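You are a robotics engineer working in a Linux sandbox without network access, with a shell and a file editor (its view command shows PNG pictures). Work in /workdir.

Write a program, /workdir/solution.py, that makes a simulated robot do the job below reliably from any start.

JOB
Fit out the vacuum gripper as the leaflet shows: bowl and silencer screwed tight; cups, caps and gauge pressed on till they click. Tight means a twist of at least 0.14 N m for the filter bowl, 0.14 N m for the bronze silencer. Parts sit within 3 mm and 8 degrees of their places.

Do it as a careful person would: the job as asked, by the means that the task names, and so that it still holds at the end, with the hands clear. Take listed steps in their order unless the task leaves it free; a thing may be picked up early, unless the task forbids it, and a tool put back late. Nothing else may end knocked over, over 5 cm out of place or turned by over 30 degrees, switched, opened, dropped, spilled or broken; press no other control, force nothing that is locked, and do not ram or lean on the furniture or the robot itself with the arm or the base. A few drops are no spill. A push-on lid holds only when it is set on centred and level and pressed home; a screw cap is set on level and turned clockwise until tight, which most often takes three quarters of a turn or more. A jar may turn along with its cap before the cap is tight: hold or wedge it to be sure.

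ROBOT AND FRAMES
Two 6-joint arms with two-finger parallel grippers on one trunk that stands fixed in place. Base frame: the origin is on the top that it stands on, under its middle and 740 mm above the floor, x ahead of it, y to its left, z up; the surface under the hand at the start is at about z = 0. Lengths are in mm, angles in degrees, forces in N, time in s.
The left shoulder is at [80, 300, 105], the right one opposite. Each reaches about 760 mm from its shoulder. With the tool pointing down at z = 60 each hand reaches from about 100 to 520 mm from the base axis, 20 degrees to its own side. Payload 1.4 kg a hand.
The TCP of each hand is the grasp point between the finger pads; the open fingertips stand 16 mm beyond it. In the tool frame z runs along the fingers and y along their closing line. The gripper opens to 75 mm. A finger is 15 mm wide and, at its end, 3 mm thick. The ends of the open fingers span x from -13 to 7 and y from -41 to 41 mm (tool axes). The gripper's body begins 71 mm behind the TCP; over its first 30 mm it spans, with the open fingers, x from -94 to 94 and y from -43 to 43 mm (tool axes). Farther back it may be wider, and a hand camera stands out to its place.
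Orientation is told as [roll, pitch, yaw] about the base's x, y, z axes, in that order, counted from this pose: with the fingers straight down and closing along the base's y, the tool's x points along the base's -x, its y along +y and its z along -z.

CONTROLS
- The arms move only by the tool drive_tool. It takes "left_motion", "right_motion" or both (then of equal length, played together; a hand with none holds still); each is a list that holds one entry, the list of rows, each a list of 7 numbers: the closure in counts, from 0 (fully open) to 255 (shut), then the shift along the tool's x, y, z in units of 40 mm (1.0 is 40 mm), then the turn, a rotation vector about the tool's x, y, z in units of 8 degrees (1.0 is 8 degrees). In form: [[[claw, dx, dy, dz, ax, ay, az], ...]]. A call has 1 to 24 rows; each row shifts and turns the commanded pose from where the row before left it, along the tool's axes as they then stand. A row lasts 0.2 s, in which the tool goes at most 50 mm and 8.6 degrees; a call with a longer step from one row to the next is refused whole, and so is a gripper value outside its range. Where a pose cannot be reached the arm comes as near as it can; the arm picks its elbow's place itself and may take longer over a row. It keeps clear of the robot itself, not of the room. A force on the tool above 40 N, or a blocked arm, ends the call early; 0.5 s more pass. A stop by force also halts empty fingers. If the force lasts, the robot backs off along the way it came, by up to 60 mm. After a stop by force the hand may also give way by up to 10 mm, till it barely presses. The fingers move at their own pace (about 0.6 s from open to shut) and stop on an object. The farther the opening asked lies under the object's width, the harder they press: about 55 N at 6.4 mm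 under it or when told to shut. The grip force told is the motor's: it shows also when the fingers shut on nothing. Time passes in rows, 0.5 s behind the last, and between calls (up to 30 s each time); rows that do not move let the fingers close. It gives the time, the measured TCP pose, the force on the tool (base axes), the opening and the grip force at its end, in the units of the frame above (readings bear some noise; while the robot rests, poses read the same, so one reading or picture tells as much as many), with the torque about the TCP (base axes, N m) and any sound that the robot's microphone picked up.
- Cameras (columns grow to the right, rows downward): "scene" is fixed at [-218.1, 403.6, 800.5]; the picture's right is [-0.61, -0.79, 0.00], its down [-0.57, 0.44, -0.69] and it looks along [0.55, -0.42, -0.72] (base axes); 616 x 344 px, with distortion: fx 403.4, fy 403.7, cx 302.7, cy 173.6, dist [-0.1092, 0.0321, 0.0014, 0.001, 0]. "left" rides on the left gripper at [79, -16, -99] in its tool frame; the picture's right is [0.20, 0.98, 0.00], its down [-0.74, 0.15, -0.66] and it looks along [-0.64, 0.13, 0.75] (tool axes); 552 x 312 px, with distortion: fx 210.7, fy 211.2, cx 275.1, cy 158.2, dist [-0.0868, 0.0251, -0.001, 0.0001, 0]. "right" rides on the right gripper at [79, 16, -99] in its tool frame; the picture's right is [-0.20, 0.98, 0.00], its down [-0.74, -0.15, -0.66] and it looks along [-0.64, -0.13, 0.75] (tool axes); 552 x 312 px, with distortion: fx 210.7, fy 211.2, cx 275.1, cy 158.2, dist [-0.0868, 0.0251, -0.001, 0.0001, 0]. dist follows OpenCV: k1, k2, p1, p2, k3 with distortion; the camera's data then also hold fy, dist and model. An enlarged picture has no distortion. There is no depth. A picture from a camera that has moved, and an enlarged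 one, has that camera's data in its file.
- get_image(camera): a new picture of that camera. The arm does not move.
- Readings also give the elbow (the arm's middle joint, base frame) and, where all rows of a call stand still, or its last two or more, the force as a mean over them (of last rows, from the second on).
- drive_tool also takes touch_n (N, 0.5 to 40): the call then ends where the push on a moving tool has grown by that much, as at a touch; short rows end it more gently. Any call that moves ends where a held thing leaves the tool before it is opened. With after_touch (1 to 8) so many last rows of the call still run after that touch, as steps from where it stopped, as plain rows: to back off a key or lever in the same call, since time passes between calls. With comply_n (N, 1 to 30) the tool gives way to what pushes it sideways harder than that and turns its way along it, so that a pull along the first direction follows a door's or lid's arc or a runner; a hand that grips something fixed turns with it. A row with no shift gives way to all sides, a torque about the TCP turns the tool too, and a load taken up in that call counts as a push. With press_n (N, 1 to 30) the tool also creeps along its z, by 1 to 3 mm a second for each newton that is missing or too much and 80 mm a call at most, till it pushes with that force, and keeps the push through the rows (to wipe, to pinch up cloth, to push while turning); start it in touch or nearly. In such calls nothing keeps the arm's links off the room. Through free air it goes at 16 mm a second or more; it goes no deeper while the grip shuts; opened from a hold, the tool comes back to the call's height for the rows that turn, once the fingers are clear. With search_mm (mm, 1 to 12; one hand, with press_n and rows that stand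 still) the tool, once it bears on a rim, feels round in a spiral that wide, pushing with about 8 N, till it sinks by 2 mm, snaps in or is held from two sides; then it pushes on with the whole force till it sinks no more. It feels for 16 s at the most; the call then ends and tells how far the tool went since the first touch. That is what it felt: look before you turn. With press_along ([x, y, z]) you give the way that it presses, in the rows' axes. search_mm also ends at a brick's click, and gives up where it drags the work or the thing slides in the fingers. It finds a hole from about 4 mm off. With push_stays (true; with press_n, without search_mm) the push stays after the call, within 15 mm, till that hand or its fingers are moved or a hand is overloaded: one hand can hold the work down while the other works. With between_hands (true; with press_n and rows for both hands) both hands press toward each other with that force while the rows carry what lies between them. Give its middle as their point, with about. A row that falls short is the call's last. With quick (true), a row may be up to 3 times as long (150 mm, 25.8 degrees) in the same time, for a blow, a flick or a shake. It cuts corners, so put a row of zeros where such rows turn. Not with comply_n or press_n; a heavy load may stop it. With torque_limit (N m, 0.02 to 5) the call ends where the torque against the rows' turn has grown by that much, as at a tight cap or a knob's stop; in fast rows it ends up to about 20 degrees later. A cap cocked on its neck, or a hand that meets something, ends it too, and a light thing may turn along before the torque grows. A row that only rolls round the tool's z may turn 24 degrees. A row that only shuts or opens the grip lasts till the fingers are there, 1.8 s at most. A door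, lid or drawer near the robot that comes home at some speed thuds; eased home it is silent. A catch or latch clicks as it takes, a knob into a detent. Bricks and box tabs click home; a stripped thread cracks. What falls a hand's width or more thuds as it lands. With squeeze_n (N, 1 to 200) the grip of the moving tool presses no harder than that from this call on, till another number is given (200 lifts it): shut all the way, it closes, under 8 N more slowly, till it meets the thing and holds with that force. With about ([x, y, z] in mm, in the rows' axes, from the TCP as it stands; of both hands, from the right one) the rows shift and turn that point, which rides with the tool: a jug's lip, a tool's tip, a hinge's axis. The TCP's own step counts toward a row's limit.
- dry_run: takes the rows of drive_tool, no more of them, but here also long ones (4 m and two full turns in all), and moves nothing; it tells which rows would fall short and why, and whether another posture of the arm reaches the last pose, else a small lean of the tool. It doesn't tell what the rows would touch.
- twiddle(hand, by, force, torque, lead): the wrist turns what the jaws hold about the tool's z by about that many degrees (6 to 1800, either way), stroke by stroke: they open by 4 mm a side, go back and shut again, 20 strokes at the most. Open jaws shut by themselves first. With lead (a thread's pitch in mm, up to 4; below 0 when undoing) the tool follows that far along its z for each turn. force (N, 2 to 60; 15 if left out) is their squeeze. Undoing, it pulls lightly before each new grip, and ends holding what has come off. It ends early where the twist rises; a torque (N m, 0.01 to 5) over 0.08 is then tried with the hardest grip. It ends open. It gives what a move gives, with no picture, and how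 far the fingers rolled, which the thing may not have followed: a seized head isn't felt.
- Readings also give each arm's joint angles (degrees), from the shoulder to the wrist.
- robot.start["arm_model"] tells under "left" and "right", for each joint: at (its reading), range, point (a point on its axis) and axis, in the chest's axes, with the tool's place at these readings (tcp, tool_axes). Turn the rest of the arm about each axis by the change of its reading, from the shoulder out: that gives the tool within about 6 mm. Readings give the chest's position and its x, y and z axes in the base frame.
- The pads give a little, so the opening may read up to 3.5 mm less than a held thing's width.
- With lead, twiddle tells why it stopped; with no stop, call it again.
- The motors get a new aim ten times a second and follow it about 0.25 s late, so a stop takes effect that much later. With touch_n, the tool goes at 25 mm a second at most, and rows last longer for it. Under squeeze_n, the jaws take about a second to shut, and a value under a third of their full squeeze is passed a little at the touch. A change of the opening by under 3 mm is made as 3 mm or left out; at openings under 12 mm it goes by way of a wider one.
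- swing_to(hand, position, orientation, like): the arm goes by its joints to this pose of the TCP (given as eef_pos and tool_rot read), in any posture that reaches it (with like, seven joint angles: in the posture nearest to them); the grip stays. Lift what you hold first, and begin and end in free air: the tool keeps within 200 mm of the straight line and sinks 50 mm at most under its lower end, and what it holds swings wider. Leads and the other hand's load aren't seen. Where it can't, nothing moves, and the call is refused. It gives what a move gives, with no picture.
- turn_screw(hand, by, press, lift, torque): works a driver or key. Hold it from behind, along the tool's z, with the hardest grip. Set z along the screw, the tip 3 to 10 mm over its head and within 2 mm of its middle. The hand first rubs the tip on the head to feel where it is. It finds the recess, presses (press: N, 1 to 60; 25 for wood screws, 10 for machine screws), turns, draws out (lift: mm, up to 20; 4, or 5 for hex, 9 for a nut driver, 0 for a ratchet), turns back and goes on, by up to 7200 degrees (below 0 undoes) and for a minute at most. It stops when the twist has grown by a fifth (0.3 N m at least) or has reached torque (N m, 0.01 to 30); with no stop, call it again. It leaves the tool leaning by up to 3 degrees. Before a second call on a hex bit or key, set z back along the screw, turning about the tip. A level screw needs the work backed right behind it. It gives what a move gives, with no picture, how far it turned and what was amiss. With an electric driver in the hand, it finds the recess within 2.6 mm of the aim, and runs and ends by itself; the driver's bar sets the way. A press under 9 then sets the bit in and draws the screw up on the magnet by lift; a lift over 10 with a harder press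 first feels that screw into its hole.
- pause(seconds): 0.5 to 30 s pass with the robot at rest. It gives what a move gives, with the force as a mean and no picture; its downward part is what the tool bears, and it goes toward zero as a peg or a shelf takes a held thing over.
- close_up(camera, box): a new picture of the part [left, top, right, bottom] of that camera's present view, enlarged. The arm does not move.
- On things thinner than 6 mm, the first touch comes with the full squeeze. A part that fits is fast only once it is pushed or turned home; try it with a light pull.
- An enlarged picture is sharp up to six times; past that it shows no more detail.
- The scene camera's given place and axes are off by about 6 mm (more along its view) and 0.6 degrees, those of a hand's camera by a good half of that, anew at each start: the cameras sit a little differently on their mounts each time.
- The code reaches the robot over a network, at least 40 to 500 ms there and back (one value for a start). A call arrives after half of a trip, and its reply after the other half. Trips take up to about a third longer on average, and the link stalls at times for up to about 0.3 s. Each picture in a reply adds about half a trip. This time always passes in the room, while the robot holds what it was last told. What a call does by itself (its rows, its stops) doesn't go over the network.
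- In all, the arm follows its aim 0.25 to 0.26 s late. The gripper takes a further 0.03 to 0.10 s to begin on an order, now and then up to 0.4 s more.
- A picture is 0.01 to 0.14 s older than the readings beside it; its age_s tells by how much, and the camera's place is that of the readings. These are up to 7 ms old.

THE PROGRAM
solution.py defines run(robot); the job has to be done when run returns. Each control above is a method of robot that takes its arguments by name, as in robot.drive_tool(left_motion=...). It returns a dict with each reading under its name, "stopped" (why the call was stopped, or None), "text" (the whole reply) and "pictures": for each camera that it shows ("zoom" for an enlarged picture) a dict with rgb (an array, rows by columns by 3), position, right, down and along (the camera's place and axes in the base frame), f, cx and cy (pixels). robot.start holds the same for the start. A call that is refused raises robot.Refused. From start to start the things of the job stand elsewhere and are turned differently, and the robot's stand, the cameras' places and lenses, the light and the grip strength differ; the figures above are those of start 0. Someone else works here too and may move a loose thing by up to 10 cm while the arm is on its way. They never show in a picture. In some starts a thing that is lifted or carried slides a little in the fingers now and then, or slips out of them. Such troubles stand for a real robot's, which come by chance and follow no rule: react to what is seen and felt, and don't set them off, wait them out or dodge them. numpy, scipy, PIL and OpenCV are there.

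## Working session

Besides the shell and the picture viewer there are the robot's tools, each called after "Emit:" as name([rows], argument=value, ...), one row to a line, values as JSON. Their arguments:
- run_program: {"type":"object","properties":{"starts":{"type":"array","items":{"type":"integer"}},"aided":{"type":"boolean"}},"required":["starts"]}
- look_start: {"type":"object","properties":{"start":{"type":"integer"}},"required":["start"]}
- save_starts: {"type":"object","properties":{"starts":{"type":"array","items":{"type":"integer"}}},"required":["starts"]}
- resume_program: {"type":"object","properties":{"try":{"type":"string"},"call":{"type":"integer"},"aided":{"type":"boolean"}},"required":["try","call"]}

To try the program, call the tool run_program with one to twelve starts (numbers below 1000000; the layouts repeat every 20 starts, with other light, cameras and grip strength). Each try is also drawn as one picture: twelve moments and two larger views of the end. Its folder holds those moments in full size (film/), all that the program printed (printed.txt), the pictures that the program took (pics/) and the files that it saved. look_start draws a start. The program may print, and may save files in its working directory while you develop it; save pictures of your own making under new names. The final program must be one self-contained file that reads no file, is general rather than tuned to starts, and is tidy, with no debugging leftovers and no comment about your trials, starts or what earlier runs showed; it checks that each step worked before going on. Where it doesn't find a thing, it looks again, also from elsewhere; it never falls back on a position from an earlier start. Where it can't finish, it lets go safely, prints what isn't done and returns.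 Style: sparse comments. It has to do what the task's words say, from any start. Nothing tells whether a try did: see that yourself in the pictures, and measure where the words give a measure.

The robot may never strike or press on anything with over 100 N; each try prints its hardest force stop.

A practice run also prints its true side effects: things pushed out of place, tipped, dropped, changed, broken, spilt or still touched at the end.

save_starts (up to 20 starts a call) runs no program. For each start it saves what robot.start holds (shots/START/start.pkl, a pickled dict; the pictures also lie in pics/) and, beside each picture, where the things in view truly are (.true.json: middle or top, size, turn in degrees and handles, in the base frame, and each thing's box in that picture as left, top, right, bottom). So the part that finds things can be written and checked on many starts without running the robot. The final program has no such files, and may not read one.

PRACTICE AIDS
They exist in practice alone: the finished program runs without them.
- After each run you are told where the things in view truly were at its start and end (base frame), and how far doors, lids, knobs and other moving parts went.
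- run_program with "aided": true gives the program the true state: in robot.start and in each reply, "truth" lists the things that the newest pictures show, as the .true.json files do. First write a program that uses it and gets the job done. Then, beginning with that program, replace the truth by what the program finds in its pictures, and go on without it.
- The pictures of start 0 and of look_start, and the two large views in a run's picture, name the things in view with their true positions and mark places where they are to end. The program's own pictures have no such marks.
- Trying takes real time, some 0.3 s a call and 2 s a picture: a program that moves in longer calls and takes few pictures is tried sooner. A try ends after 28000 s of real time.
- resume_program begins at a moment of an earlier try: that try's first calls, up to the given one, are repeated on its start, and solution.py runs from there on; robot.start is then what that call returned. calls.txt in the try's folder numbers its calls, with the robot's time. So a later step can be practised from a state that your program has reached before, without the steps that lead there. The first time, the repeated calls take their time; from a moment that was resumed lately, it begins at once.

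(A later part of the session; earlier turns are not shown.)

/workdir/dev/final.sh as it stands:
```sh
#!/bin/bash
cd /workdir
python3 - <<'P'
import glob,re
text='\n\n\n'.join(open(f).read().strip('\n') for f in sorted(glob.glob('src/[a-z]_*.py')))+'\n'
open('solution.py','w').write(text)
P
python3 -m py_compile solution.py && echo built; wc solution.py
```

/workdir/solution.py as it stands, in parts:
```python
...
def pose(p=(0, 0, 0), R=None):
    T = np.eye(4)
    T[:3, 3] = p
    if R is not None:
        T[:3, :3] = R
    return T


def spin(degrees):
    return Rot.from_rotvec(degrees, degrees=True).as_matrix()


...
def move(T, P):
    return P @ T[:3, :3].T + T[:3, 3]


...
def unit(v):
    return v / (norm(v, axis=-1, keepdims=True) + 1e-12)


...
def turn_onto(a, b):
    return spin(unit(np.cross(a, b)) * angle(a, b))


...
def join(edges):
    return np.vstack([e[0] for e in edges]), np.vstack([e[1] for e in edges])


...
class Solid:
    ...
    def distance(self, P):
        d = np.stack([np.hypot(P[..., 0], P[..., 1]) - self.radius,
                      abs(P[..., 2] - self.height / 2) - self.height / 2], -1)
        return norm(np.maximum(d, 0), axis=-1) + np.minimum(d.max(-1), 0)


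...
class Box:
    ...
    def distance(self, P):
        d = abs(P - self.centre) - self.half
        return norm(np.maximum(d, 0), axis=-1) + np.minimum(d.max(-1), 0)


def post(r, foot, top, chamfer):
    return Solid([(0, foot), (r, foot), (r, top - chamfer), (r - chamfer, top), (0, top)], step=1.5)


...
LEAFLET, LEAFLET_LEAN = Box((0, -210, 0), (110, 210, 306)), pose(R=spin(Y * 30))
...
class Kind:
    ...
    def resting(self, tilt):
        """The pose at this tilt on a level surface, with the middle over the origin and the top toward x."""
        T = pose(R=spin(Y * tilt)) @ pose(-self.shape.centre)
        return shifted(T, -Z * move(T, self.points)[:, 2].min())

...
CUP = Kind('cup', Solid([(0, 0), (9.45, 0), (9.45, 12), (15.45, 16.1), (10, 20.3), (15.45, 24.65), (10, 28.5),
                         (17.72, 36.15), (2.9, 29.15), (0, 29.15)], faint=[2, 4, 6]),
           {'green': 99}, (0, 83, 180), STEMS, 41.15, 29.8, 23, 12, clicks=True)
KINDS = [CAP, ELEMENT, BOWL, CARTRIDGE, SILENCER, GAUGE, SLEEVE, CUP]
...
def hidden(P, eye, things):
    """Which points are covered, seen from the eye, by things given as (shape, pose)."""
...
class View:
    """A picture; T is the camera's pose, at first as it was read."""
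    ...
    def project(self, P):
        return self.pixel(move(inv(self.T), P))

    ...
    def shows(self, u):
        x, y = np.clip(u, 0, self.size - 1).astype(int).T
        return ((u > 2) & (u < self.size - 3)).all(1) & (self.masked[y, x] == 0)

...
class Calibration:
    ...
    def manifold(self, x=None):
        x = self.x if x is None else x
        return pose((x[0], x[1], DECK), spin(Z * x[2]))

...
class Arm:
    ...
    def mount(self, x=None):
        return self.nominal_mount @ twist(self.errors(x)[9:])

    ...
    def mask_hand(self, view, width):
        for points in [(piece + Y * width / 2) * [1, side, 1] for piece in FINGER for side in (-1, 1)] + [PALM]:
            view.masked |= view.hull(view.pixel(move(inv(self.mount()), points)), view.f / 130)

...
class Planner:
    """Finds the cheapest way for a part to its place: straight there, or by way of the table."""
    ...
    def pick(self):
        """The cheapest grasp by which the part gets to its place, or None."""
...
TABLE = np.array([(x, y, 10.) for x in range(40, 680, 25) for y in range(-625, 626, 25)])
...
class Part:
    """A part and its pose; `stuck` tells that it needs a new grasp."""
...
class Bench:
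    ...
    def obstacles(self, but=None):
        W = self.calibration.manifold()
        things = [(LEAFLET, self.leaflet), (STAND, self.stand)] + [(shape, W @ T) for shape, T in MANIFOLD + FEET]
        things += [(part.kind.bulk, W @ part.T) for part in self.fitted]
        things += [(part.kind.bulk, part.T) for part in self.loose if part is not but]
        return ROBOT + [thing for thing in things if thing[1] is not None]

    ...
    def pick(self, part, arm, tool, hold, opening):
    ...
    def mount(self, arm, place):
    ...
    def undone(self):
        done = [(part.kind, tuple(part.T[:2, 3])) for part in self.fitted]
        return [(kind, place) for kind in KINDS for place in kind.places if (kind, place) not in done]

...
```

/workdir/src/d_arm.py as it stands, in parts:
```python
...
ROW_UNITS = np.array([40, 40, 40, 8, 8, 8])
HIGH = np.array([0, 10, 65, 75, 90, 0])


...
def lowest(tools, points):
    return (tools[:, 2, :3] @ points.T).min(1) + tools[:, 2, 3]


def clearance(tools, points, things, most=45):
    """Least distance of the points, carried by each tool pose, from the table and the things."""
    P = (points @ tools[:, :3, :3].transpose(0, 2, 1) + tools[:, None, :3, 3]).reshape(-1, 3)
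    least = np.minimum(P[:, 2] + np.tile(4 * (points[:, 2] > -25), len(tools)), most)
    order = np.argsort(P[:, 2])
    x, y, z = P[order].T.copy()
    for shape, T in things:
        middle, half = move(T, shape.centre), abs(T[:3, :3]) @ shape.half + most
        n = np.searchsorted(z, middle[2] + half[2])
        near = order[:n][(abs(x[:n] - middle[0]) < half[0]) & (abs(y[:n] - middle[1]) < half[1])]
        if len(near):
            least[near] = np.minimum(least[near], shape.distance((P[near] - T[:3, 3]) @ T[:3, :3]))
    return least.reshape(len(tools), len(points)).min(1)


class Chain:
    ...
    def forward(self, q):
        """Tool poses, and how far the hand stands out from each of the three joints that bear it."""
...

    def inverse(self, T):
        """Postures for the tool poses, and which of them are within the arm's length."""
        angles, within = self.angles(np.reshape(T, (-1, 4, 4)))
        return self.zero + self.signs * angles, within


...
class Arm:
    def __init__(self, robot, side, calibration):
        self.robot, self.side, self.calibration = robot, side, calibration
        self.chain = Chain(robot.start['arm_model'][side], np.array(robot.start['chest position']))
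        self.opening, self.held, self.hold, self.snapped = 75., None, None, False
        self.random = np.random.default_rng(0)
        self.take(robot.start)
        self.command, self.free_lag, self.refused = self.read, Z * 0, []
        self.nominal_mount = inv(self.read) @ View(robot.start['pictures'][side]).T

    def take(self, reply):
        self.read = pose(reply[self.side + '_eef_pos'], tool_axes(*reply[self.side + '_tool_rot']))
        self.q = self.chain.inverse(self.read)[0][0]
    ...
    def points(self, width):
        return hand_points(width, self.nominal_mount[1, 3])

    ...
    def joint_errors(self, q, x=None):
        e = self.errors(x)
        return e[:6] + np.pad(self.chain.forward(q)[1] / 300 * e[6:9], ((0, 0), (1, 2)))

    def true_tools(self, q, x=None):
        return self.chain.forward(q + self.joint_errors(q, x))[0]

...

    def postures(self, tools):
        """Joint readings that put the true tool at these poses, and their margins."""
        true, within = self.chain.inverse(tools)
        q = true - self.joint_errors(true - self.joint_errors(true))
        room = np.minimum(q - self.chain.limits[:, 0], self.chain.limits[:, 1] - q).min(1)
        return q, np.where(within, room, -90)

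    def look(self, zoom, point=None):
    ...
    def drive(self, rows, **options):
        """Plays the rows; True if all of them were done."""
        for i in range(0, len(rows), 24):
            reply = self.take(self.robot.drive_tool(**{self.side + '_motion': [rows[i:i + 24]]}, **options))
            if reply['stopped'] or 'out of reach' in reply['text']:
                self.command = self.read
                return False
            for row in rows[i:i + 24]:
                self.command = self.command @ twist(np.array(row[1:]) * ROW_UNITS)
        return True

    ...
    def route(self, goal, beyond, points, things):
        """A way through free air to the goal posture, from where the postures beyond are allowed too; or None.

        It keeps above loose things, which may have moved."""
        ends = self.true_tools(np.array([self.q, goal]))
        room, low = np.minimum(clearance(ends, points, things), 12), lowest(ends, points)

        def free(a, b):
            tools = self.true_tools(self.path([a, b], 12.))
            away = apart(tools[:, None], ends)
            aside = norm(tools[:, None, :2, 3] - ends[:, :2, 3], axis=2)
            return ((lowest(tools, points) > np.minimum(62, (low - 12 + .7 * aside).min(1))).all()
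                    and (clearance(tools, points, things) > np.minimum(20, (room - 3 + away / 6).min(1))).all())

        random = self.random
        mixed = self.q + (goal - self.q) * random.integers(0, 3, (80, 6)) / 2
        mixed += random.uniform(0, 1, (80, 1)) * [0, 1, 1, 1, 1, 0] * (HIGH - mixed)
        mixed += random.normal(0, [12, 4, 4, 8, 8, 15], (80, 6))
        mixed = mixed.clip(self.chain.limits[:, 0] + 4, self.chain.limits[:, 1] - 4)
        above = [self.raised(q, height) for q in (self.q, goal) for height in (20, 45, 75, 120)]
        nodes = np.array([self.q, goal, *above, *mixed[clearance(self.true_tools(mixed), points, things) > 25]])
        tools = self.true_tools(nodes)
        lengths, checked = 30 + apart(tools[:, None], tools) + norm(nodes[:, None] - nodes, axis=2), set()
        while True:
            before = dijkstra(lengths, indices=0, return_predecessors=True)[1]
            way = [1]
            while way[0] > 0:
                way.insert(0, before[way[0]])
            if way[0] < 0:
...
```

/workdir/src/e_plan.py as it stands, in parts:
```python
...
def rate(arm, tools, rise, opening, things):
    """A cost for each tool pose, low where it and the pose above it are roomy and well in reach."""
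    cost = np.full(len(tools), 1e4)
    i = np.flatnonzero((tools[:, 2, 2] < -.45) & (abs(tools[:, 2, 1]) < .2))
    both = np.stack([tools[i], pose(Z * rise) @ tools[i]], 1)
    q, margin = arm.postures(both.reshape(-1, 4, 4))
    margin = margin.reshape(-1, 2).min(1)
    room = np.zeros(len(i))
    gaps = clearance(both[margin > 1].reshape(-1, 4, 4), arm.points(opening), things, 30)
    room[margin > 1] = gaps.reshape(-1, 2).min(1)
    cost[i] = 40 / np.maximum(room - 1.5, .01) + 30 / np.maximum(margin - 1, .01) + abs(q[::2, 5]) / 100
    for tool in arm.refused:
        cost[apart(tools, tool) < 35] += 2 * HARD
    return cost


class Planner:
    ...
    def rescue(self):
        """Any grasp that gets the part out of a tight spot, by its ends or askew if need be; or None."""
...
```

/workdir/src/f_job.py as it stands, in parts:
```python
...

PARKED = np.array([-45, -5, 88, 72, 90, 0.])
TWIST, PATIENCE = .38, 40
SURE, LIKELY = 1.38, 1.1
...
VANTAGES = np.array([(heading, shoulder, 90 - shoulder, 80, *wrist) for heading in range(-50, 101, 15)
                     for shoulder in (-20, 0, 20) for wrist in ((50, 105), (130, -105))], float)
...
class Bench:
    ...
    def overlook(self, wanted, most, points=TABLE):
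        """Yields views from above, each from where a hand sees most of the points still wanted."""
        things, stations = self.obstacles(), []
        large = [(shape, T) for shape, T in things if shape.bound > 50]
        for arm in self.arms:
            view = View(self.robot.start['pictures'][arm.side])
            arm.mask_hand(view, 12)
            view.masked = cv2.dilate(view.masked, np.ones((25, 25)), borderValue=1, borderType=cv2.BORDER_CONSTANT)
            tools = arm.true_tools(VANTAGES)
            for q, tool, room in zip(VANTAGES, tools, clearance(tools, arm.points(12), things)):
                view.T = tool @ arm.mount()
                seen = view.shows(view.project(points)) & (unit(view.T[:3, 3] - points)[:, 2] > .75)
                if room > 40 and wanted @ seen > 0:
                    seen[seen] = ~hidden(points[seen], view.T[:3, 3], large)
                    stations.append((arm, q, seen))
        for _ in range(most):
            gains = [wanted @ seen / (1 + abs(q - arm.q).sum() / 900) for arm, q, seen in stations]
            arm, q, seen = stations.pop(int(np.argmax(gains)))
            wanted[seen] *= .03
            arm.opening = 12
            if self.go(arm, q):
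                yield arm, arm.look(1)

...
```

View /tmp/m.png

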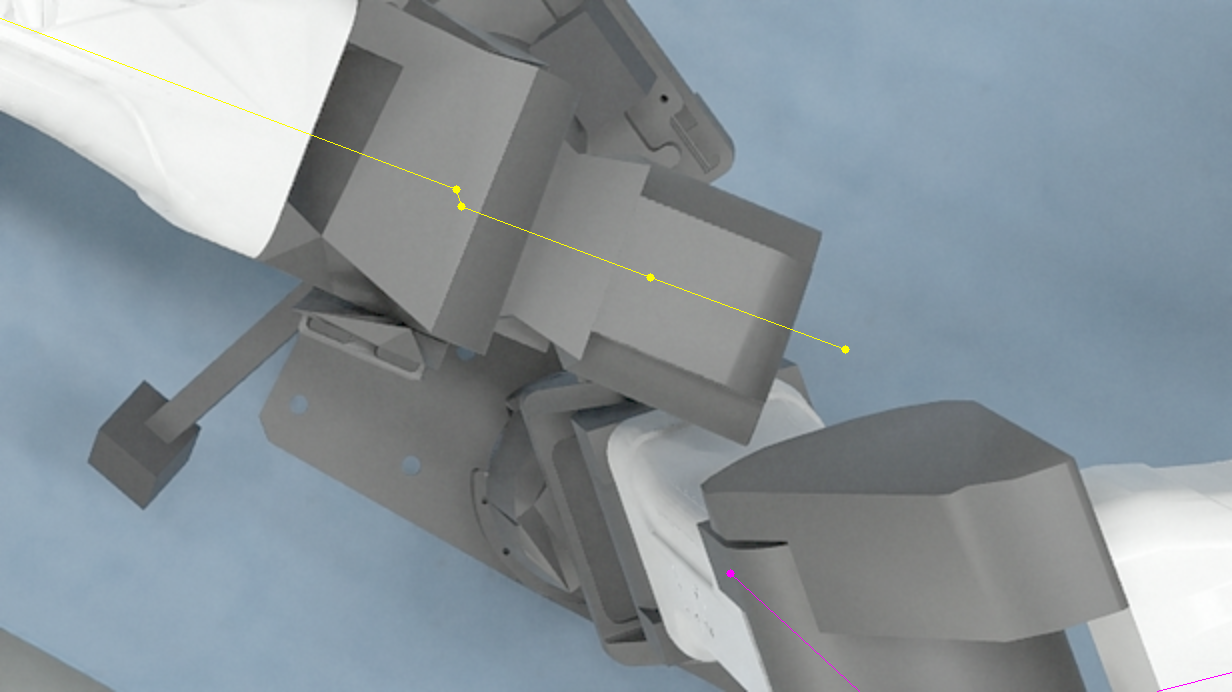

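```bash
cd /workdir; rm -rf /tmp/src_E; cp -r src /tmp/src_E; python3 - <<'P'
def sub(f,a,b):
    p='src/'+f;s=open(p).read();assert s.count(a)==1,(f,a,s.count(a));open(p,'w').write(s.replace(a,b))
D='d_arm.py';F='f_job.py'
sub(D,'''HIGH = np.array([0, 10, 65, 75, 90, 0])
''','''HIGH, PARKED = np.array([0, 10, 65, 75, 90, 0.]), np.array([-55, 12, 65, 78, 90, 0.])
LINK_RADIUS = 45
POLE, UPPER_ARM = post(20, 0, 600, 1), post(LINK_RADIUS, 0, 310, 1)
HAND_BALLS = np.array([(-60, -20, -75), (-60, 20, -75), (60, 0, -105)])
''')
sub(D,'''    def inverse(self, T):''','''    def skeleton(self, q):
        """Shoulder, elbow, the two wrist joints and the motor that stands out beyond them."""
        a = np.radians(self.signs * (np.atleast_2d(q) - self.zero))
        pitches = np.cumsum(a[:, 1:4], 1)[:, [0, 0, 1, 2, 2]]
        joints = np.cumsum([0, self.upper, self.fore, self.hand, .8j * self.hand] * np.exp(-1j * pitches), 1)
        joints += self.shoulder
        return self.base + np.stack([joints.real * np.cos(a[:, :1]), joints.real * np.sin(a[:, :1]), joints.imag], -1)

    def inverse(self, T):''')
sub(D,'''        self.nominal_mount = inv(self.read) @ View(robot.start['pictures'][side]).T
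''','''        self.nominal_mount = inv(self.read) @ View(robot.start['pictures'][side]).T
        shoulder, elbow = self.chain.skeleton(PARKED)[0, :2] * [1, -1, 1]
        self.neighbours = [(POLE, pose()), (UPPER_ARM, pose(shoulder, turn_onto(Z, elbow - shoulder)))]
''')
sub(D,'''    def postures(self, tools):
        """Joint readings that put the true tool at these poses, and their margins."""
        true, within = self.chain.inverse(tools)
        q = true - self.joint_errors(true - self.joint_errors(true))
        room = np.minimum(q - self.chain.limits[:, 0], self.chain.limits[:, 1] - q).min(1)
        return q, np.where(within, room, -90)
''','''    def elbow_room(self, q):
        """How far the arm, taken as a row of balls, stays from the pole and from the other arm, which is parked."""
        q = q + self.joint_errors(q)
        joints, tools = self.chain.skeleton(q), self.chain.forward(q)[0]
        hand = HAND_BALLS @ tools[:, :3, :3].transpose(0, 2, 1) + tools[:, None, :3, 3]
        balls = np.hstack([np.linspace(joints[:, 1], joints[:, 2], 7, axis=1), joints[:, 3:], hand])
        return np.min([shape.distance(move(inv(T), balls)) for shape, T in self.neighbours], (0, 2)) - LINK_RADIUS

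    def postures(self, tools):
        """Joint readings that put the true tool at these poses, and their margins in degrees."""
        true, within = self.chain.inverse(tools)
        q = true - self.joint_errors(true - self.joint_errors(true))
        room = np.minimum(q - self.chain.limits[:, 0], self.chain.limits[:, 1] - q).min(1)
        return q, np.where(within, np.minimum(room, self.elbow_room(q) / 3 - 3), -90)
''')
sub(D,'''            if reply['stopped'] or 'out of reach' in reply['text']:''','''            if reply['stopped'] or 'out of reach' in reply['text'] or 'leant' in reply['text']:''')
sub(D,'''        room, low = np.minimum(clearance(ends, points, things), 12), lowest(ends, points)

        def free(a, b):
            tools = self.true_tools(self.path([a, b], 12.))
''','''        room, low = np.minimum(clearance(ends, points, things), 12), lowest(ends, points)
        gap = min(15, self.elbow_room(np.array([self.q, goal])).min() - 3)

        def free(a, b):
            path = self.path([a, b], 12.)
            tools = self.true_tools(path)
''')
sub(D,'''            return ((lowest(tools, points) > np.minimum(62, (low - 12 + .7 * aside).min(1))).all()
''','''            return (self.elbow_room(path).min() > gap
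                    and (lowest(tools, points) > np.minimum(62, (low - 12 + .7 * aside).min(1))).all()
''')
sub(F,'''PARKED = np.array([-45, -5, 88, 72, 90, 0.])
''','')
sub(F,'''                if room > 40 and wanted @ seen > 0:''','''                if room > 40 and wanted @ seen > 0 and arm.elbow_room(q[None])[0] > 15:''')
P
dev/final.sh; cat > dev/t64.py <<'P'
import pickle,glob,sys,numpy as np,importlib.util
def load(p,n):
    s=importlib.util.spec_from_file_location(n,p);m=importlib.util.module_from_spec(s);s.loader.exec_module(m);return m
old,m=load('/tmp/final_034.py','a'),load('/workdir/solution.py','b')
np.set_printoptions(suppress=True,precision=0,linewidth=200)
class R: start=pickle.load(open('shots/0/start.pkl','rb'))
b=m.Bench(R);L,Rr=b.arms
for name,q in (('old',old.PARKED),('new',m.PARKED)):
    P=m.move(Rr.chain.forward(q)[0][0],Rr.points(30));print(name,Rr.chain.skeleton(q)[0].tolist() and Rr.chain.skeleton(q)[0],P.min(0),P.max(0))
V=m.VANTAGES;P=np.vstack([m.move(T,a.points(12)) for a in b.arms for T in a.chain.forward(V)[0]]);print('vantages',P.min(0),P.max(0),abs(Rr.chain.skeleton(V)[...,1]).max())
print(L.elbow_room(V).reshape(-1,6))
q=np.array([[82.7,50.9,46.8,72.1,105.9,51.9],[92,33,90,58,135,-85],[74,55,38,74,88,4],[79,52,52,61,104,30]])
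print('new park',L.elbow_room(q))
s,e=L.chain.skeleton(old.PARKED)[0,:2]*[1,-1,1];L.neighbours[1]=(m.UPPER_ARM,m.pose(s,m.turn_onto(m.Z,e-s)));print('old park',L.elbow_room(q))
P
python3 dev/t64.py
```

```text
built
 1865 11722 92577 solution.py
old [[  74. -314.  105.]
 [  58. -298.  368.]
 [ 225. -465.  457.]
 [ 247. -487.  390.]
 [ 285. -525.  415.]] [ 167. -588.  204.] [ 348. -385.  462.]
new [[  71. -316.  105.]
 [ 103. -361.  363.]
 [ 232. -546.  477.]
 [ 250. -572.  410.]
 [ 281. -616.  435.]] [ 184. -677.  223.] [ 343. -463.  481.]
vantages [-162. -712.  218.] [517. 711. 426.] 626.7815781833715
[[182. 182. 260. 260. 343. 343.]
 [195. 195. 257. 257. 330. 330.]
 [211. 211. 253. 253. 312. 312.]
 [229. 229. 248. 248. 289. 289.]
 [225. 241. 242. 242. 263. 263.]
 [164. 233. 228. 232. 235. 235.]
 [100. 204. 153. 203. 203. 203.]
 [ 40. 157.  74. 157. 145. 157.]
 [  0.  95.  -5.  94.  74.  95.]
 [ 22.  33. -33.  22.   8.  23.]
 [ -5.  -5. -37. -37. -51. -51.]]
new park [ 13. -12.  60.  30.]
old park [ -1. -12.  56.  26.]
```

```bash
cd /workdir; cat > dev/t65.py <<'P'
import pickle,glob,sys,numpy as np,importlib.util,time
def load(p,n):
    s=importlib.util.spec_from_file_location(n,p);m=importlib.util.module_from_spec(s);s.loader.exec_module(m);return m
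old,new=load('/tmp/final_034.py','a'),load('/workdir/solution.py','b')
np.set_printoptions(suppress=True,precision=0,linewidth=220)
class R: start=pickle.load(open('shots/0/start.pkl','rb'))
def cover(m):
    b=m.Bench(R);b.calibration.x[:3]=385,0,0;things=b.obstacles();large=[t for t in things if t[0].bound>50];n=np.zeros(len(m.TABLE),int)
    for arm in b.arms:
        view=m.View(R.start['pictures'][arm.side]);arm.mask_hand(view,12)
        view.masked=m.cv2.dilate(view.masked,np.ones((25,25)),borderValue=1,borderType=m.cv2.BORDER_CONSTANT)
        tools=arm.true_tools(m.VANTAGES)
        for q,tool,room in zip(m.VANTAGES,tools,m.clearance(tools,arm.points(12),things)):
            view.T=tool@arm.mount();seen=view.shows(view.project(m.TABLE))&(m.unit(view.T[:3,3]-m.TABLE)[:,2]>.75)
            if room>40 and (m is old or arm.elbow_room(q[None])[0]>15):
                seen[seen]=~m.hidden(m.TABLE[seen],view.T[:3,3],large);n+=seen
    return n.reshape(26,51)
if sys.argv[1]=='cover':
    a,b=cover(old),cover(new)
    for x,r,s in zip(range(40,680,25),a,b): print(f'{x:3d}',''.join(str(min(v,9)) if v else '.' for v in r),' ',''.join(str(min(v,9)) if v else '.' for v in s))
else:
    ki,tilt=int(sys.argv[1]),int(sys.argv[2])
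    for x in range(40,281,30):
        row=[]
        for m in (old,new):
            b=m.Bench(R);b.calibration.x[:3]=385,0,0;k=m.KINDS[ki];s=''
            for y in range(-360,1,30):
                p=m.Part(k,m.pose((x,y,0),m.spin(m.Z*(x*7+y*3)))@k.resting(tilt));b.loose=[p]
                if min(sh.distance(m.move(m.inv(T),np.array([x,y,10.]))) for sh,T in m.ROBOT)<k.shape.radius: s+='   #';continue
                g=m.Planner(b,p,np.array(k.places[0])).pick();s+=f'{min(g.cost,999):3.0f}{g.arm.side[0]}' if g else '   -'
            row.append(s)
        print(f'{x:3d}',' | '.join(row),flush=True)
P
python3 dev/t65.py cover; (python3 dev/t65.py 1 0 > /tmp/o1 &  python3 dev/t65.py 7 0 > /tmp/o2; wait); cat /tmp/o1; echo; cat /tmp/o2
```

```text
 40 999999999998...5599999999.9999999955...999999999999   999999999998...5599999999.9999999955...999999999999
 65 999999999999...769999999999999999967...999999999999   999999999999...769999999999999999967...999999999999
 90 999999999999...959999999999999999959...999999999999   999999999999...959999999999999999959...999999999999
115 999999999999999899999999999999999999999999999999999   999999999999999899999999999999999999999999999999999
140 999999999999998999999999999999999999999999999999999   999999999999998999999999999999999999999999999999999
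165 999999999999999999999999999999999999999999999999999   999999999999999999999999999999999999999999999999999
190 999999999999999999999999999999999999999999999999999   999999999999999999999999999999999999999999999999999
215 999999999999999999999999999999999999999999999999999   999999999999999999999999999999999999999999999999999
240 999999999999999999999999999999999999999999999999999   999999999999999999999999999999999999999999999999999
265 999999999999999999999999999999999999999999999999999   999999999999999999999999999999999999999999999999999
290 999999999999999999999999999999999999999999999999999   999999999999999999999999999999999999999999999999999
315 999999999999999999999999999999999999999999999999999   999999999999999999999999999999999999999999999999999
340 99999999999999999999...........99999999999999999999   99999999999999999999...........99999999999999999999
365 99999999999999999999...........99999999999999999999   99999999999999999999...........99999999999999999999
390 99999999999999999999...........99999999999999999999   99999999999999999999...........99999999999999999999
415 99999999999999999999...........99999999999999999999   99999999999999999999...........99999999999999999999
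440 999999999999999999993344544443399999999999999999999   999999999999999999993344544443399999999999999999999
465 999999999999999999999999999999999999999999999999999   999999999999999999999999999999999999999999999999999
490 999999999999999999999999999999999999999999999999999   999999999999999999999999999999999999999999999999999
515 999999999999999999999999999999999999999999999999999   999999999999999999999999999999999999999999999999999
540 999999999999999999999999999999999999999999999999999   999999999999999999999999999999999999999999999999999
565 899999999999999999999999999999999999999999999999998   899999999999999999999999999999999999999999999999998
590 899999999999999999999999999999999999999999999999998   899999999999999999999999999999999999999999999999998
615 699999999999999999999999999999999999999999999999986   699999999999999999999999999999999999999999999999986
640 559999999999999999999999999999999999999999999999955   559999999999999999999999999999999999999999999999955
665 446777899999999999988999989999889999999999987667644   446777899999999999988999989999889999999999987667644
 40    #   #   #   #   #   # 18l 12l 11l 12l 49l   #   # |    #   #   #   #   #   # 29r 23r 26r 34l   -   #   #
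 70    #   #   #   #   #   # 18l 13l 11l 11l 14l 35l   - |    #   #   #   #   #   # 22l 16l 15l 15l 37l   -   -
100    #   #   #   #   #   # 16l 12l 11l 11l 11l 13l 23l |    #   #   #   #   #   # 24l 13l 13l 13l 15l 17l 26l
130  34r   -   -   - 33r 23l 14l 12l 11l 11l 11l 11l 10l |  34r   -   -   - 33r 29r 20l 13l 12l 12l 12l 12l 11l
160  29r 31r 31r 30r 24l 17l 13l 12l 11l 11l 11l 11l 10l |  29r 31r 31r 30r 29r 24r 15l 12l 11l 11l 11l 11l 11l
190  23r 24r 24r 24r 22l 17l 13l 13l 11l 11l 11l 11l 11l |  23r 24r 24r 24r 23r 18l 14l 13l 11l 11l 11l 11l 11l
220  23r 23r 23r 23r 22l 17l 14l 13l 12l 11l 11l 11l 11l |  23r 23r 23r 23r 23r 17l 14l 13l 12l 11l 11l 11l 11l
250  23r 23r 23r 23r 22l 17l 16l 13l 12l 11l 11l 11l 11l |  23r 23r 23r 23r 22l 17l 16l 13l 12l 11l 11l 11l 11l
280  22r 22r 22r 22r 22r 22l 17l 14l 13l 13l 12l 11l 11l |  22r 22r 22r 22r 22r 22l 17l 14l 13l 13l 12l 11l 11l

 40    #   #   #   #   #   # 22l 13l 12l 29l   -   #   # |    #   #   #   #   #   # 22r 17r 23r 35l   -   #   #
 70    #   #   #   #   #   # 23l 13l 12l 13l 28l 46l   - |    #   #   #   #   #   # 24r 17r 18r 23r 37l   -   -
100    #   #   #   #   #   # 17l 12l 11l 11l 12l 17l 31l |    #   #   #   #   #   # 20r 16r 17r 17l 17l 34l 34l
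130  34r   -   #   - 34r 29r 14l 12l 11l 11l 11l 11l 11l |  34r   -   #   - 34r 29r 16r 14l 13l 13l 13l 12l 12l
160  29r 31r 31r 30r 29r 15l 12l 12l 11l 11l 11l 11l 11l |  29r 31r 31r 30r 29r 16r 14l 12l 12l 12l 12l 12l 11l
190  16r 16r 17r 17r 16r 15l 13l 12l 11l 11l 11l 11l 11l |  16r 16r 17r 17r 16r 16l 13l 12l 12l 11l 11l 11l 11l
220  16r 16r 16r 16r 16r 15l 14l 12l 11l 11l 11l 11l 11l |  16r 16r 16r 16r 16r 15l 14l 12l 11l 11l 11l 11l 11l
250  16r 16r 16r 16r 16r 16r 14l 12l 12l 11l 11l 11l 11l |  16r 16r 16r 16r 16r 16r 14l 12l 12l 11l 11l 11l 11l
280  16r 16r 16r 16r 16r 16r 15l 14l 13l 14l 12l 12l 12l |  16r 16r 16r 16r 16r 16r 15l 14l 13l 14l 12l 12l 12l
```

```bash
cd /workdir; cat > dev/t66.py <<'P'
import pickle,glob,sys,numpy as np,importlib.util,time
def load(p,n):
    s=importlib.util.spec_from_file_location(n,p);m=importlib.util.module_from_spec(s);s.loader.exec_module(m);return m
old,new=load('/tmp/final_034.py','a'),load('/workdir/solution.py','b')
np.set_printoptions(suppress=True,precision=0,linewidth=220)
files={}
for f in sorted(glob.glob('runs/0[23]*/state_0.pkl')): files[int(f.split('start')[1].split('/')[0])%20]=f
for lay,f in sorted(files.items()):
    d=pickle.load(open(f,'rb'));res=[]
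    for m in (old,new):
        class R: start=d['start']
        b=m.Bench(R);b.calibration.x=d['x'];b.loose=[m.Part(m.KINDS[k],T) for k,T in d['loose']];b.leaflet,b.stand=d['leaflet'],d['stand'];out=[];t=time.time()
        for kind,place in b.undone():
            parts=[p for p in b.loose if p.kind is kind]
            gs=[g for p in parts if (g:=m.Planner(b,p,np.array(place)).pick())]
            if not gs: out.append('  - ');continue
            g=min(gs,key=lambda g:g.cost);out.append(f'{g.cost:3.0f}{g.arm.side[0]}');b.loose.remove(g.part);g.part.T=m.pose((*place,kind.seat));b.fitted.append(g.part)
        res.append(''.join(out)+f' {time.time()-t:3.0f}s')
    print(f'{lay:2d}',res[0],'|',res[1],flush=True)
P
(python3 dev/t66.py > /tmp/o1 &  timeout 560 python3 dev/t65.py 4 90 > /tmp/o2; wait); cat /tmp/o1; echo; cat /tmp/o2
```

```text
 0  11r 12r 11r 17r 18r 43r 16r 11r 13r 14r 25l  9r  9r 10r 20l  19s |  11r 12r 11r 17r 18r 43r 16r 12r 13r 14r 25l  9r 10r 13l 14r  19s
 1  16r 17r 24r 29r 21r 53l 19r 11l 13l 12l 13l  9l 11l  9l 12l  12s |  16r 17r 24r 30r 21r 53l 19r 11l 13l 12l 13l  9l 11l  9l 12l  18s
 2  16r 14r 11l 33r 35r 86r 19r 15l 18r 13l 22l 12l 19r 12l 17l  14s |  16r 14r 11l 33r 35r 87r 19r 15l 18r 13l 22l 12l 19r 12l 17l  15s
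 3  19r 17r 28r 21l 26r 87r 19r 13l 16l 12l 18l 11l 14l 16l 63l  11s |  19r 17r 28r 21l 26r 87r 19r 13l 16l 12l 18l 11l 14l 16l 63l  13s
 4  17r 19r 13r 28r 21r 74r 17r 13r 15r 17l 17r 11r 10r 15l 20r  15s |  17r 19r 13r 28r 21r 74r 17r 14r 15r 17l 17r 11r 10r 15l 20r  16s
 5  15r 17r 20l 35r 20r 44r 18r 14l 15r 13l 19r 12l 18l 12l 15l  14s |  15r 17r 27r 35r 20r 44r 18r 14l 16r 13l 19r 12l 18l 12l 15l  19s
 6  13r 12r 14r 44r 20r 80r 18r 15r 15r 14l 22l 12r 11r 13l 36l  14s |  13r 12r 14r 45r 20r 80r 18r 15r 15r 14l 22l 12r 11r 13l 36l  18s
 7  15r 13r 18r 34r 21r 76r 21r 14l 16r 14l 20l 12l 18l 11l 19l  12s |  15r 13r 18r 34r 21r 76r 21r 14l 16r 14l 20l 12l 18l 11l 19l  14s
 8  13r 17r 15r 39r 21r 79r 21r 15r 17r 16l 19r 12r 12r 15l 43l  12s |  13r 17r 15r 39r 21r 79r 21r 15r 17r 16l 19r 12r 12r 15l 43l  16s
 9  14r 13r 16r 32r 20r 76r 19r 14l 13r 12l 12r 11l 14r 11l 17r  13s |  14r 13r 16r 33r 20r 76r 19r 14l 13r 12l 12r 11l 14r 11l 17r  15s
10  15l 13r 17l 27r 26l 44r 18r 11l 14l 13l 14l  9l 11l  9l 17l  10s |  15l 13r 17l 27r 26l 44r 18r 11l 14l 12l 13l  9l 11l  9l 17l  12s
11  16l 20r 21l 32r 28r 63r 20r 13l 15l 14l 26l 11l 13l 14l 15l  12s |  16l 20r 21l 32r 28r 63r 20r 13l 15l 14l 26l 11l 13l 14l 15l  13s
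12  13r 31r 13r 32r 20r 64r 17r 14r 14r 14r 23l 11r 11r 15l 28l  15s |  13r 31r 13r 32r 20r 64r 17r 14r 14r 14r 23l 12r 10r 15l 28l  17s
13  14r 19r 15r 36r 21r 47r 18r 16r 14r 14l 23l 14r 16r 12l 21l  14s |  14r 19r 15r 36r 21r 47r 18r 16r 14r 14l 23l 14r 25r 12l 21l  16s
14  15r 14r 11l 20l 32r 46r 17r 14l 20l 20l 43l 12l 21l 14l 34r  13s |  15r 14r 11l 20l 32r 46r 17r 14l 20l 20l 43l 12l 21l 14l 34r  12s
15  14r 14r 17r 24l 20r 43r 17r 13l 17l 12l 14l 10l 12r 10l 13l   6s |  14r 14r 17r 24l 20r 43r 17r 13l 17l 12l 14l 10l 12r 10l 13l   7s
16  12r 13r 16r 29r 19r 41r 18r 12l 15l 11l 14l  9l 10r  9l 12l   6s |  12r 13r 16r 29r 19r 41r 18r 12l 15l 11l 14l  9l 13l 11l 13r  10s
17  14l 16r 17l 26l 21r 48l 18r 13l 17r 12l 23l 11l 12r 10l 14l  10s |  15l 16r 17l 26l 21r 49l 18r 13l 17r 12l 23l 11l 12r 10l 14l  14s
18  12r 14r 17r 17r 32r 41r 19r 13r 14r 17r 57r  9r  9r 12r 26l  11s |  12r 14r 17r 17r 32r 41r 19r 13r 14r 17r 57r  9r  9r 12r 27l  13s
19  15r 19l 17r 33r 20r 44r 19r 14l 15r 14l 18r 11l 13r 12l 18l  13s |  15r 19l 17r 33r 20r 44r 19r 14l 16r 14l 18r 11l 15l 12l 18l  17s

 40    #   #   #   #   #   # 98r 45r   - 44l 90r   #   # |    #   #   #   #   #   #   - 45r   - 46r 90r   #   #
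 70    #   #   #   #   #   # 91l 45r 82r 44r 46r 46l108r |    #   #   #   #   #   # 93r 45r 85r 45r 46r 54l109r
100    #   #   #   #   #   # 66l 80l 44r 45l 82r 72r 44r |    #   #   #   #   #   # 93r 81r 44r 48l 86r 73r 45r
130  99r   -   #   - 95r 93r 45r 45l 44r 47r 45l 46l 82l |  99r   -   #   - 96r 93r 45r 46r 48r 47r 45l 48l 85r
160  45r 85r 99r 45r 46r 45r 80r 44r 45l 78r 46r 44r 44l |  45r 85r 99r 45r 46r 46r 80r 44r 45l 79l 47r 44r 44l
190  45r 46r 45r 78r 62r 45r 45l 44r 67r 65r 46l 67r 46r |  45r 46r 45r 78r 62r 45r 46l 49r 67r 65r 46l 79l 46r
220  44r 80r 45r 46r 45r 76r 44r 77r 45l 44l 46r 78r 46l |  44r 80r 45r 46r 45r 76r 44r 78r 46l 46r 46r 78r 46l
250  46r 45r 44r 50r 45r 77r 44r 48r 51r 79r 45r 46r 78r |  46r 45r 44r 50r 45r 78r 44r 48r 51r 79r 45r 46r 78r
280  49r 44r 49r 45r 46l 45r 48r 83r 44r 46r 80r 82l 44r |  49r 44r 49r 45r 47r 45r 48r 83r 44r 46r 80r 82l 45r
```

```bash
cd /workdir; cat > dev/t67.py <<'P'
import pickle,glob,sys,numpy as np,importlib.util,os
def load(p,n):
    s=importlib.util.spec_from_file_location(n,p);m=importlib.util.module_from_spec(s);s.loader.exec_module(m);return m
m=load('/workdir/solution.py','b')
np.set_printoptions(suppress=True,precision=0,linewidth=220)
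rows=[]
for run in sorted(glob.glob(f'runs/{sys.argv[1]}*')):
    if not os.path.exists(run+'/state_0.pkl') or not os.path.exists(run+'/log.pkl'): continue
    d=pickle.load(open(run+'/state_0.pkl','rb'))
    class R: start=d['start']
    b=m.Bench(R);b.calibration.x=d['x'];L=pickle.load(open(run+'/log.pkl','rb'));out=[]
    W=b.calibration.manifold();top=m.Box((-50,-140,0),(50,145,66))
    for arm in b.arms:
        q=np.array([r[arm.side+'_joint angles'] for _,_,r in L if arm.side+'_joint angles' in r])[:,[0,1,3,4,5,6]]
        J=arm.chain.skeleton(q+arm.joint_errors(q));balls=np.hstack([np.linspace(J[:,1],J[:,2],7,axis=1),J[:,4:]])
        leaf=m.LEAFLET.distance(m.move(m.inv(d['leaflet']),balls)).min(1)-45 if d['leaflet'] is not None else q[:,0]*0+999
        asm=top.distance(m.move(m.inv(W),balls)).min(1)-45
        out.append((leaf.min(),asm.min(),balls[...,2].min()-45,arm.elbow_room(q).min()))
    print(run[5:],'leaflet, assembly, table, robot',np.min(out,0))
P
python3 dev/t67.py 0[23]
```

```text
020_start41 leaflet, assembly, table, robot [ 79.  43.  87. -10.]
020_start43 leaflet, assembly, table, robot [ 51.  12.  80. -22.]
020_start59 leaflet, assembly, table, robot [43. 39. 89. 28.]
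021_start60 leaflet, assembly, table, robot [ 46.  36. 102.  26.]
021_start62 leaflet, assembly, table, robot [55. -8. 75. 12.]
021_start64 leaflet, assembly, table, robot [ 52. -31.  73.  88.]
021_start65 leaflet, assembly, table, robot [87. 44. 88. 34.]
021_start66 leaflet, assembly, table, robot [ 49. -14.  63.  35.]
021_start67 leaflet, assembly, table, robot [ 62. -30.  73.  27.]
021_start68 leaflet, assembly, table, robot [66. 24. 81. 25.]
021_start69 leaflet, assembly, table, robot [36. 44. 88. 19.]
021_start70 leaflet, assembly, table, robot [ 31. -14.  79.  19.]
021_start71 leaflet, assembly, table, robot [51. 16. 89. 17.]
021_start72 leaflet, assembly, table, robot [157.  44. 156.  99.]
021_start73 leaflet, assembly, table, robot [ 58.  50. 111.  18.]
026_start74 leaflet, assembly, table, robot [39. 46. 88. 43.]
026_start75 leaflet, assembly, table, robot [21. 66. 94. 81.]
026_start76 leaflet, assembly, table, robot [26. 58. 77. 16.]
026_start77 leaflet, assembly, table, robot [ 34.  50. 109.  73.]
026_start78 leaflet, assembly, table, robot [36. 60. 81. 95.]
026_start79 leaflet, assembly, table, robot [46. 38. 86. 28.]
026_start81 leaflet, assembly, table, robot [ 75.  44.  87. -10.]
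026_start82 leaflet, assembly, table, robot [ 71. -25.  76.  48.]
026_start83 leaflet, assembly, table, robot [44.  8. 71. 43.]
026_start86 leaflet, assembly, table, robot [54. 65. 76. 50.]
026_start91 leaflet, assembly, table, robot [50. 55. 89. 63.]
026_start92 leaflet, assembly, table, robot [52. 44. 79. 82.]
028_start105 leaflet, assembly, table, robot [115.  53. 160.   5.]
028_start107 leaflet, assembly, table, robot [ 77.  57. 144.  85.]
028_start111 leaflet, assembly, table, robot [ 47. -23.  86.   2.]
028_start94 leaflet, assembly, table, robot [ 36.  52. 151.  90.]
028_start98 leaflet, assembly, table, robot [ 53.  88. 142.  86.]
028_start99 leaflet, assembly, table, robot [ 66. -27.  74.   8.]
029_start101 leaflet, assembly, table, robot [65. 14. 79. 16.]
029_start105 leaflet, assembly, table, robot [91. 52. 88.  8.]
029_start107 leaflet, assembly, table, robot [ 68.  60. 145.  21.]
029_start110 leaflet, assembly, table, robot [31. 51. 78. 29.]
029_start94 leaflet, assembly, table, robot [ 36. -24.  81.  14.]
029_start98 leaflet, assembly, table, robot [40. 35. 95. 47.]
030_start112 leaflet, assembly, table, robot [50. 44. 82. 77.]
030_start113 leaflet, assembly, table, robot [ 58. -22.  80.  19.]
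030_start114 leaflet, assembly, table, robot [41. 45. 89. 90.]
030_start115 leaflet, assembly, table, robot [24. 60. 88. 80.]
030_start116 leaflet, assembly, table, robot [51. 60. 75. 12.]
030_start117 leaflet, assembly, table, robot [45. -5. 78. 69.]
030_start118 leaflet, assembly, table, robot [39. 41. 81. 37.]
030_start119 leaflet, assembly, table, robot [ 43. -30.  82.  20.]
030_start120 leaflet, assembly, table, robot [ 48.  42. 102.   2.]
030_start121 leaflet, assembly, table, robot [ 61.  42.  85. -14.]
030_start122 leaflet, assembly, table, robot [78. -4. 79. 47.]
030_start123 leaflet, assembly, table, robot [ 53. -34.  76.  62.]
031_start113 leaflet, assembly, table, robot [106.  58. 160.  18.]
031_start117 leaflet, assembly, table, robot [82. 52. 86. 25.]
031_start120 leaflet, assembly, table, robot [ 77.  25. 100.   8.]
031_start122 leaflet, assembly, table, robot [ 78.  52. 163.  83.]
032_start113 leaflet, assembly, table, robot [184.  22.  86.  15.]
032_start122 leaflet, assembly, table, robot [ 61.  69. 165.  82.]
033_start117 leaflet, assembly, table, robot [197.  63. 170.  90.]
033_start122 leaflet, assembly, table, robot [194. 106. 167.  82.]
```

```bash
cd /workdir; cat > dev/t68.py <<'P'
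import pickle,glob,sys,numpy as np,importlib.util,os
def load(p,n):
    s=importlib.util.spec_from_file_location(n,p);m=importlib.util.module_from_spec(s);s.loader.exec_module(m);return m
m=load('/workdir/solution.py','b')
np.set_printoptions(suppress=True,precision=0,linewidth=220)
for run in sorted(glob.glob(f'runs/{sys.argv[1]}*')):
    if not os.path.exists(run+'/state_0.pkl') or not os.path.exists(run+'/log.pkl'): continue
    S=sorted((pickle.load(open(f,'rb')) for f in glob.glob(run+'/state_*.pkl')),key=lambda d:d['n']);L=pickle.load(open(run+'/log.pkl','rb'));best=(999,)
    for d,end in zip(S,[s['n'] for s in S[1:]]+[len(L)]):
        class R: start=d['start']
        b=m.Bench(R);b.calibration.x=d['x'];b.fitted=[m.Part(m.KINDS[k],T) for k,T in d['fitted']];b.stand=d['stand'];things=b.obstacles()[len(m.ROBOT):]
        for arm in b.arms:
            idx=[i for i in range(d['n'],end) if arm.side+'_joint angles' in L[i][2]]
            if not idx: continue
            q=np.array([L[i][2][arm.side+'_joint angles'] for i in idx])[:,[0,1,3,4,5,6]]
            J=arm.chain.skeleton(q+arm.joint_errors(q));balls=np.hstack([np.linspace(J[:,1],J[:,2],7,axis=1),J[:,3:]])
            D=np.min([s.distance(m.move(m.inv(T),balls)) for s,T in things],0);i,k=np.unravel_index(D.argmin(),D.shape)
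            if D[i,k]<best[0]: best=(round(D[i,k]),'ball',k,balls[i,k],'fitted',len(b.fitted),arm.side,q[i],idx[i])
    if best[0]<70: print(run[5:],*best)
P
python3 dev/t68.py 0[23]
```

```text
021_start62 63 ball 8 [307.  12. 120.] fitted 5 left [ 52.  23. 115.  50.  48.  78.] 438
021_start64 48 ball 8 [ 328. -113.  125.] fitted 14 right [ 37.  14. 127.  48.  53.  68.] 1151
021_start67 42 ball 8 [ 317. -114.  118.] fitted 14 right [ 37.  12. 131.  47.  48.  70.] 1245
026_start82 48 ball 8 [331.  70. 130.] fitted 14 left [ 44.  18. 121.  48.  56.  80.] 883
028_start111 43 ball 8 [393. 257. 131.] fitted 14 left [  8.  14. 128.  44. 127. -81.] 1143
028_start99 52 ball 8 [292. -78. 128.] fitted 3 right [ 45.  10. 133.  42.  47.  84.] 399
029_start94 57 ball 8 [329. -93. 131.] fitted 4 right [ 39.  15. 123.  53.  62.  66.] 356
030_start113 39 ball 8 [312. -40. 133.] fitted 14 left [ 57.  30. 102.  50.  52.  82.] 1283
030_start117 61 ball 8 [292. -82. 124.] fitted 14 right [ 44.  12. 130.  45.  53.  79.] 841
030_start119 25 ball 8 [298.  24. 126.] fitted 14 left [ 49.  20. 120.  52.  54.  80.] 823
030_start122 63 ball 8 [291.  15. 138.] fitted 14 left [ 54.  18. 118.  50.  60.  81.] 885
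030_start123 51 ball 8 [324. 150. 120.] fitted 5 left [ 30.  10. 134.  43.  46.  76.] 338
032_start113 68 ball 8 [319. -29. 176.] fitted 3 right [ 44.  16. 111.  65.  95.  -2.] 403
```

```bash
cd /workdir; python3 - <<'P'
def sub(f,a,b):
    p='src/'+f;s=open(p).read();assert s.count(a)==1,(f,a,s.count(a));open(p,'w').write(s.replace(a,b))
D='d_arm.py';F='f_job.py';E='e_plan.py'
sub(D,'''def clearance(tools, points, things, most=45):
    """Least distance of the points, carried by each tool pose, from the table and the things."""
    P = (points @ tools[:, :3, :3].transpose(0, 2, 1) + tools[:, None, :3, 3]).reshape(-1, 3)
    least = np.minimum(P[:, 2] + np.tile(4 * (points[:, 2] > -25), len(tools)), most)
    order = np.argsort(P[:, 2])
''','''def carried(tools, points):
    return points @ tools[:, :3, :3].transpose(0, 2, 1) + tools[:, None, :3, 3]


def gaps(rows, things, most):
    """Least distance of each row of points from the things, up to `most`."""
    P = rows.reshape(-1, 3)
    least, order = np.full(len(P), float(most)), np.argsort(P[:, 2])
''')
sub(D,'''    return least.reshape(len(tools), len(points)).min(1)''','''    return least.reshape(rows.shape[:2]).min(1)''')
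sub(D,'''    def elbow_room(self, q):''','''    def clearance(self, q, points, things, most=45):
        """Least distance of the points that the tool carries, and of the wrist's motor, from table and things."""
        q = q + self.joint_errors(q)
        P = carried(self.chain.forward(q)[0], points)
        motor = gaps(self.chain.skeleton(q)[:, 4:], things, most + LINK_RADIUS) - LINK_RADIUS
        return np.min([(P[..., 2] + 4 * (points[:, 2] > -25)).min(1), gaps(P, things, most), motor], 0)

    def elbow_room(self, q):''')
sub(D,'''        joints, tools = self.chain.skeleton(q), self.chain.forward(q)[0]
        hand = HAND_BALLS @ tools[:, :3, :3].transpose(0, 2, 1) + tools[:, None, :3, 3]
''','''        joints, hand = self.chain.skeleton(q), carried(self.chain.forward(q)[0], HAND_BALLS)
''')
sub(D,'''        ends = self.true_tools(np.array([self.q, goal]))
        room, low = np.minimum(clearance(ends, points, things), 12), lowest(ends, points)
        gap = min(15, self.elbow_room(np.array([self.q, goal])).min() - 3)
''','''        both = np.array([self.q, goal])
        ends, gap = self.true_tools(both), min(15, self.elbow_room(both).min() - 3)
        room, low = self.clearance(both, points, things, 12), lowest(ends, points)
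''')
sub(D,'''(clearance(tools, points, things) > np.minimum(20''','''(self.clearance(path, points, things) > np.minimum(20''')
sub(D,'''*mixed[clearance(self.true_tools(mixed), points, things) > 25]])''','''*mixed[self.clearance(mixed, points, things) > 25]])''')
sub(E,'''    gaps = clearance(both[margin > 1].reshape(-1, 4, 4), arm.points(opening), things, 30)
    room[margin > 1] = gaps.reshape(-1, 2).min(1)''','''    room[margin > 1] = arm.clearance(q[np.repeat(margin > 1, 2)], arm.points(opening), things, 30).reshape(-1, 2).min(1)''')
sub(F,'''            tools = arm.true_tools(VANTAGES)
            for q, tool, room in zip(VANTAGES, tools, clearance(tools, arm.points(12), things)):''',
'''            free = VANTAGES[(arm.clearance(VANTAGES, arm.points(12), things) > 40) & (arm.elbow_room(VANTAGES) > 15)]
            for q, tool in zip(free, arm.true_tools(free)):''')
sub(F,'''                if room > 40 and wanted @ seen > 0 and arm.elbow_room(q[None])[0] > 15:''','''                if wanted @ seen > 0:''')
P
dev/final.sh; awk 'length>120' solution.py; grep -n 'clearance(' solution.py; grep -ln 'clearance(' dev/*.py
sed -i 's/m.clearance(tools,arm.points(12),things)/(m.clearance(tools,arm.points(12),things) if m is old else arm.clearance(m.VANTAGES,arm.points(12),things))/' dev/t65.py; python3 dev/t65.py cover | head -5
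cat > dev/t69.py <<'P'
import pickle,glob,sys,numpy as np,importlib.util,time
def load(p,n):
    s=importlib.util.spec_from_file_location(n,p);m=importlib.util.module_from_spec(s);s.loader.exec_module(m);return m
old,new=load('/tmp/final_034.py','a'),load('/workdir/solution.py','b')
# fallen last cup around the full assembly
d=pickle.load(open('runs/030_start119/state_14.pkl','rb'));rng=np.random.default_rng(1);res=[]
class R: start=d['start']
for i in range(int(sys.argv[1])):
    xy=rng.uniform([-150,-220],[150,220]);yaw=rng.uniform(0,360);tilt=rng.choice([83,83,83,180]);out=[]
    if abs(xy[0])<78 and abs(xy[1])<172: continue
    for m in (old,new):
        b=m.Bench(R);b.calibration.x=d['x'];b.fitted=[m.Part(m.KINDS[k],T) for k,T in d['fitted']];b.leaflet,b.stand=d['leaflet'],d['stand']
        p=m.Part(m.CUP,m.pose(m.move(b.calibration.manifold(),np.r_[xy,-46]),m.spin(m.Z*yaw))@m.CUP.resting(tilt));b.loose=[p]
        pl=m.Planner(b,p,np.array(b.undone()[0][1]));g=pl.pick()
        out.append(f'{g.cost:.0f}' if g else 'R' if pl.rescue() else '-')
    res.append('/'.join(out))
print(' '.join(res))
P
(python3 dev/t66.py > /tmp/o1 &  timeout 560 python3 dev/t69.py 90 > /tmp/o2; wait); cut -d'|' -f2 /tmp/o1; echo; cat /tmp/o2
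```

```text
built
 1873 11750 92860 solution.py
848:    def clearance(self, q, points, things, most=45):
1015:        room, low = self.clearance(both, points, things, 12), lowest(ends, points)
1024:                    and (self.clearance(path, points, things) > np.minimum(20, (room - 3 + away / 6).min(1))).all())
1032:        nodes = np.array([self.q, goal, *above, *mixed[self.clearance(mixed, points, things) > 25]])
1079:    room[margin > 1] = arm.clearance(q[np.repeat(margin > 1, 2)], arm.points(opening), things, 30).reshape(-1, 2).min(1)
1399:            free = VANTAGES[(arm.clearance(VANTAGES, arm.points(12), things) > 40) & (arm.elbow_room(VANTAGES) > 15)]
dev/t31.py
dev/t32.py
dev/t65.py
dev/x2.py
 40 999999999998...5599999999.9999999955...999999999999   999999999998...5599999999.9999999955...999999999999
 65 999999999999...769999999999999999967...999999999999   999999999999...769999999999999999967...999999999999
 90 999999999999...959999999999999999959...999999999999   999999999999...959999999999999999959...999999999999
115 999999999999999899999999999999999999999999999999999   999999999999999899999999999999999999999999999999999
140 999999999999998999999999999999999999999999999999999   999999999999997999999999999999999999999999999999999
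Still running in the background as job /tmp/bash_jobs.1000/8eb6e71f2848 (pid 11020).
```

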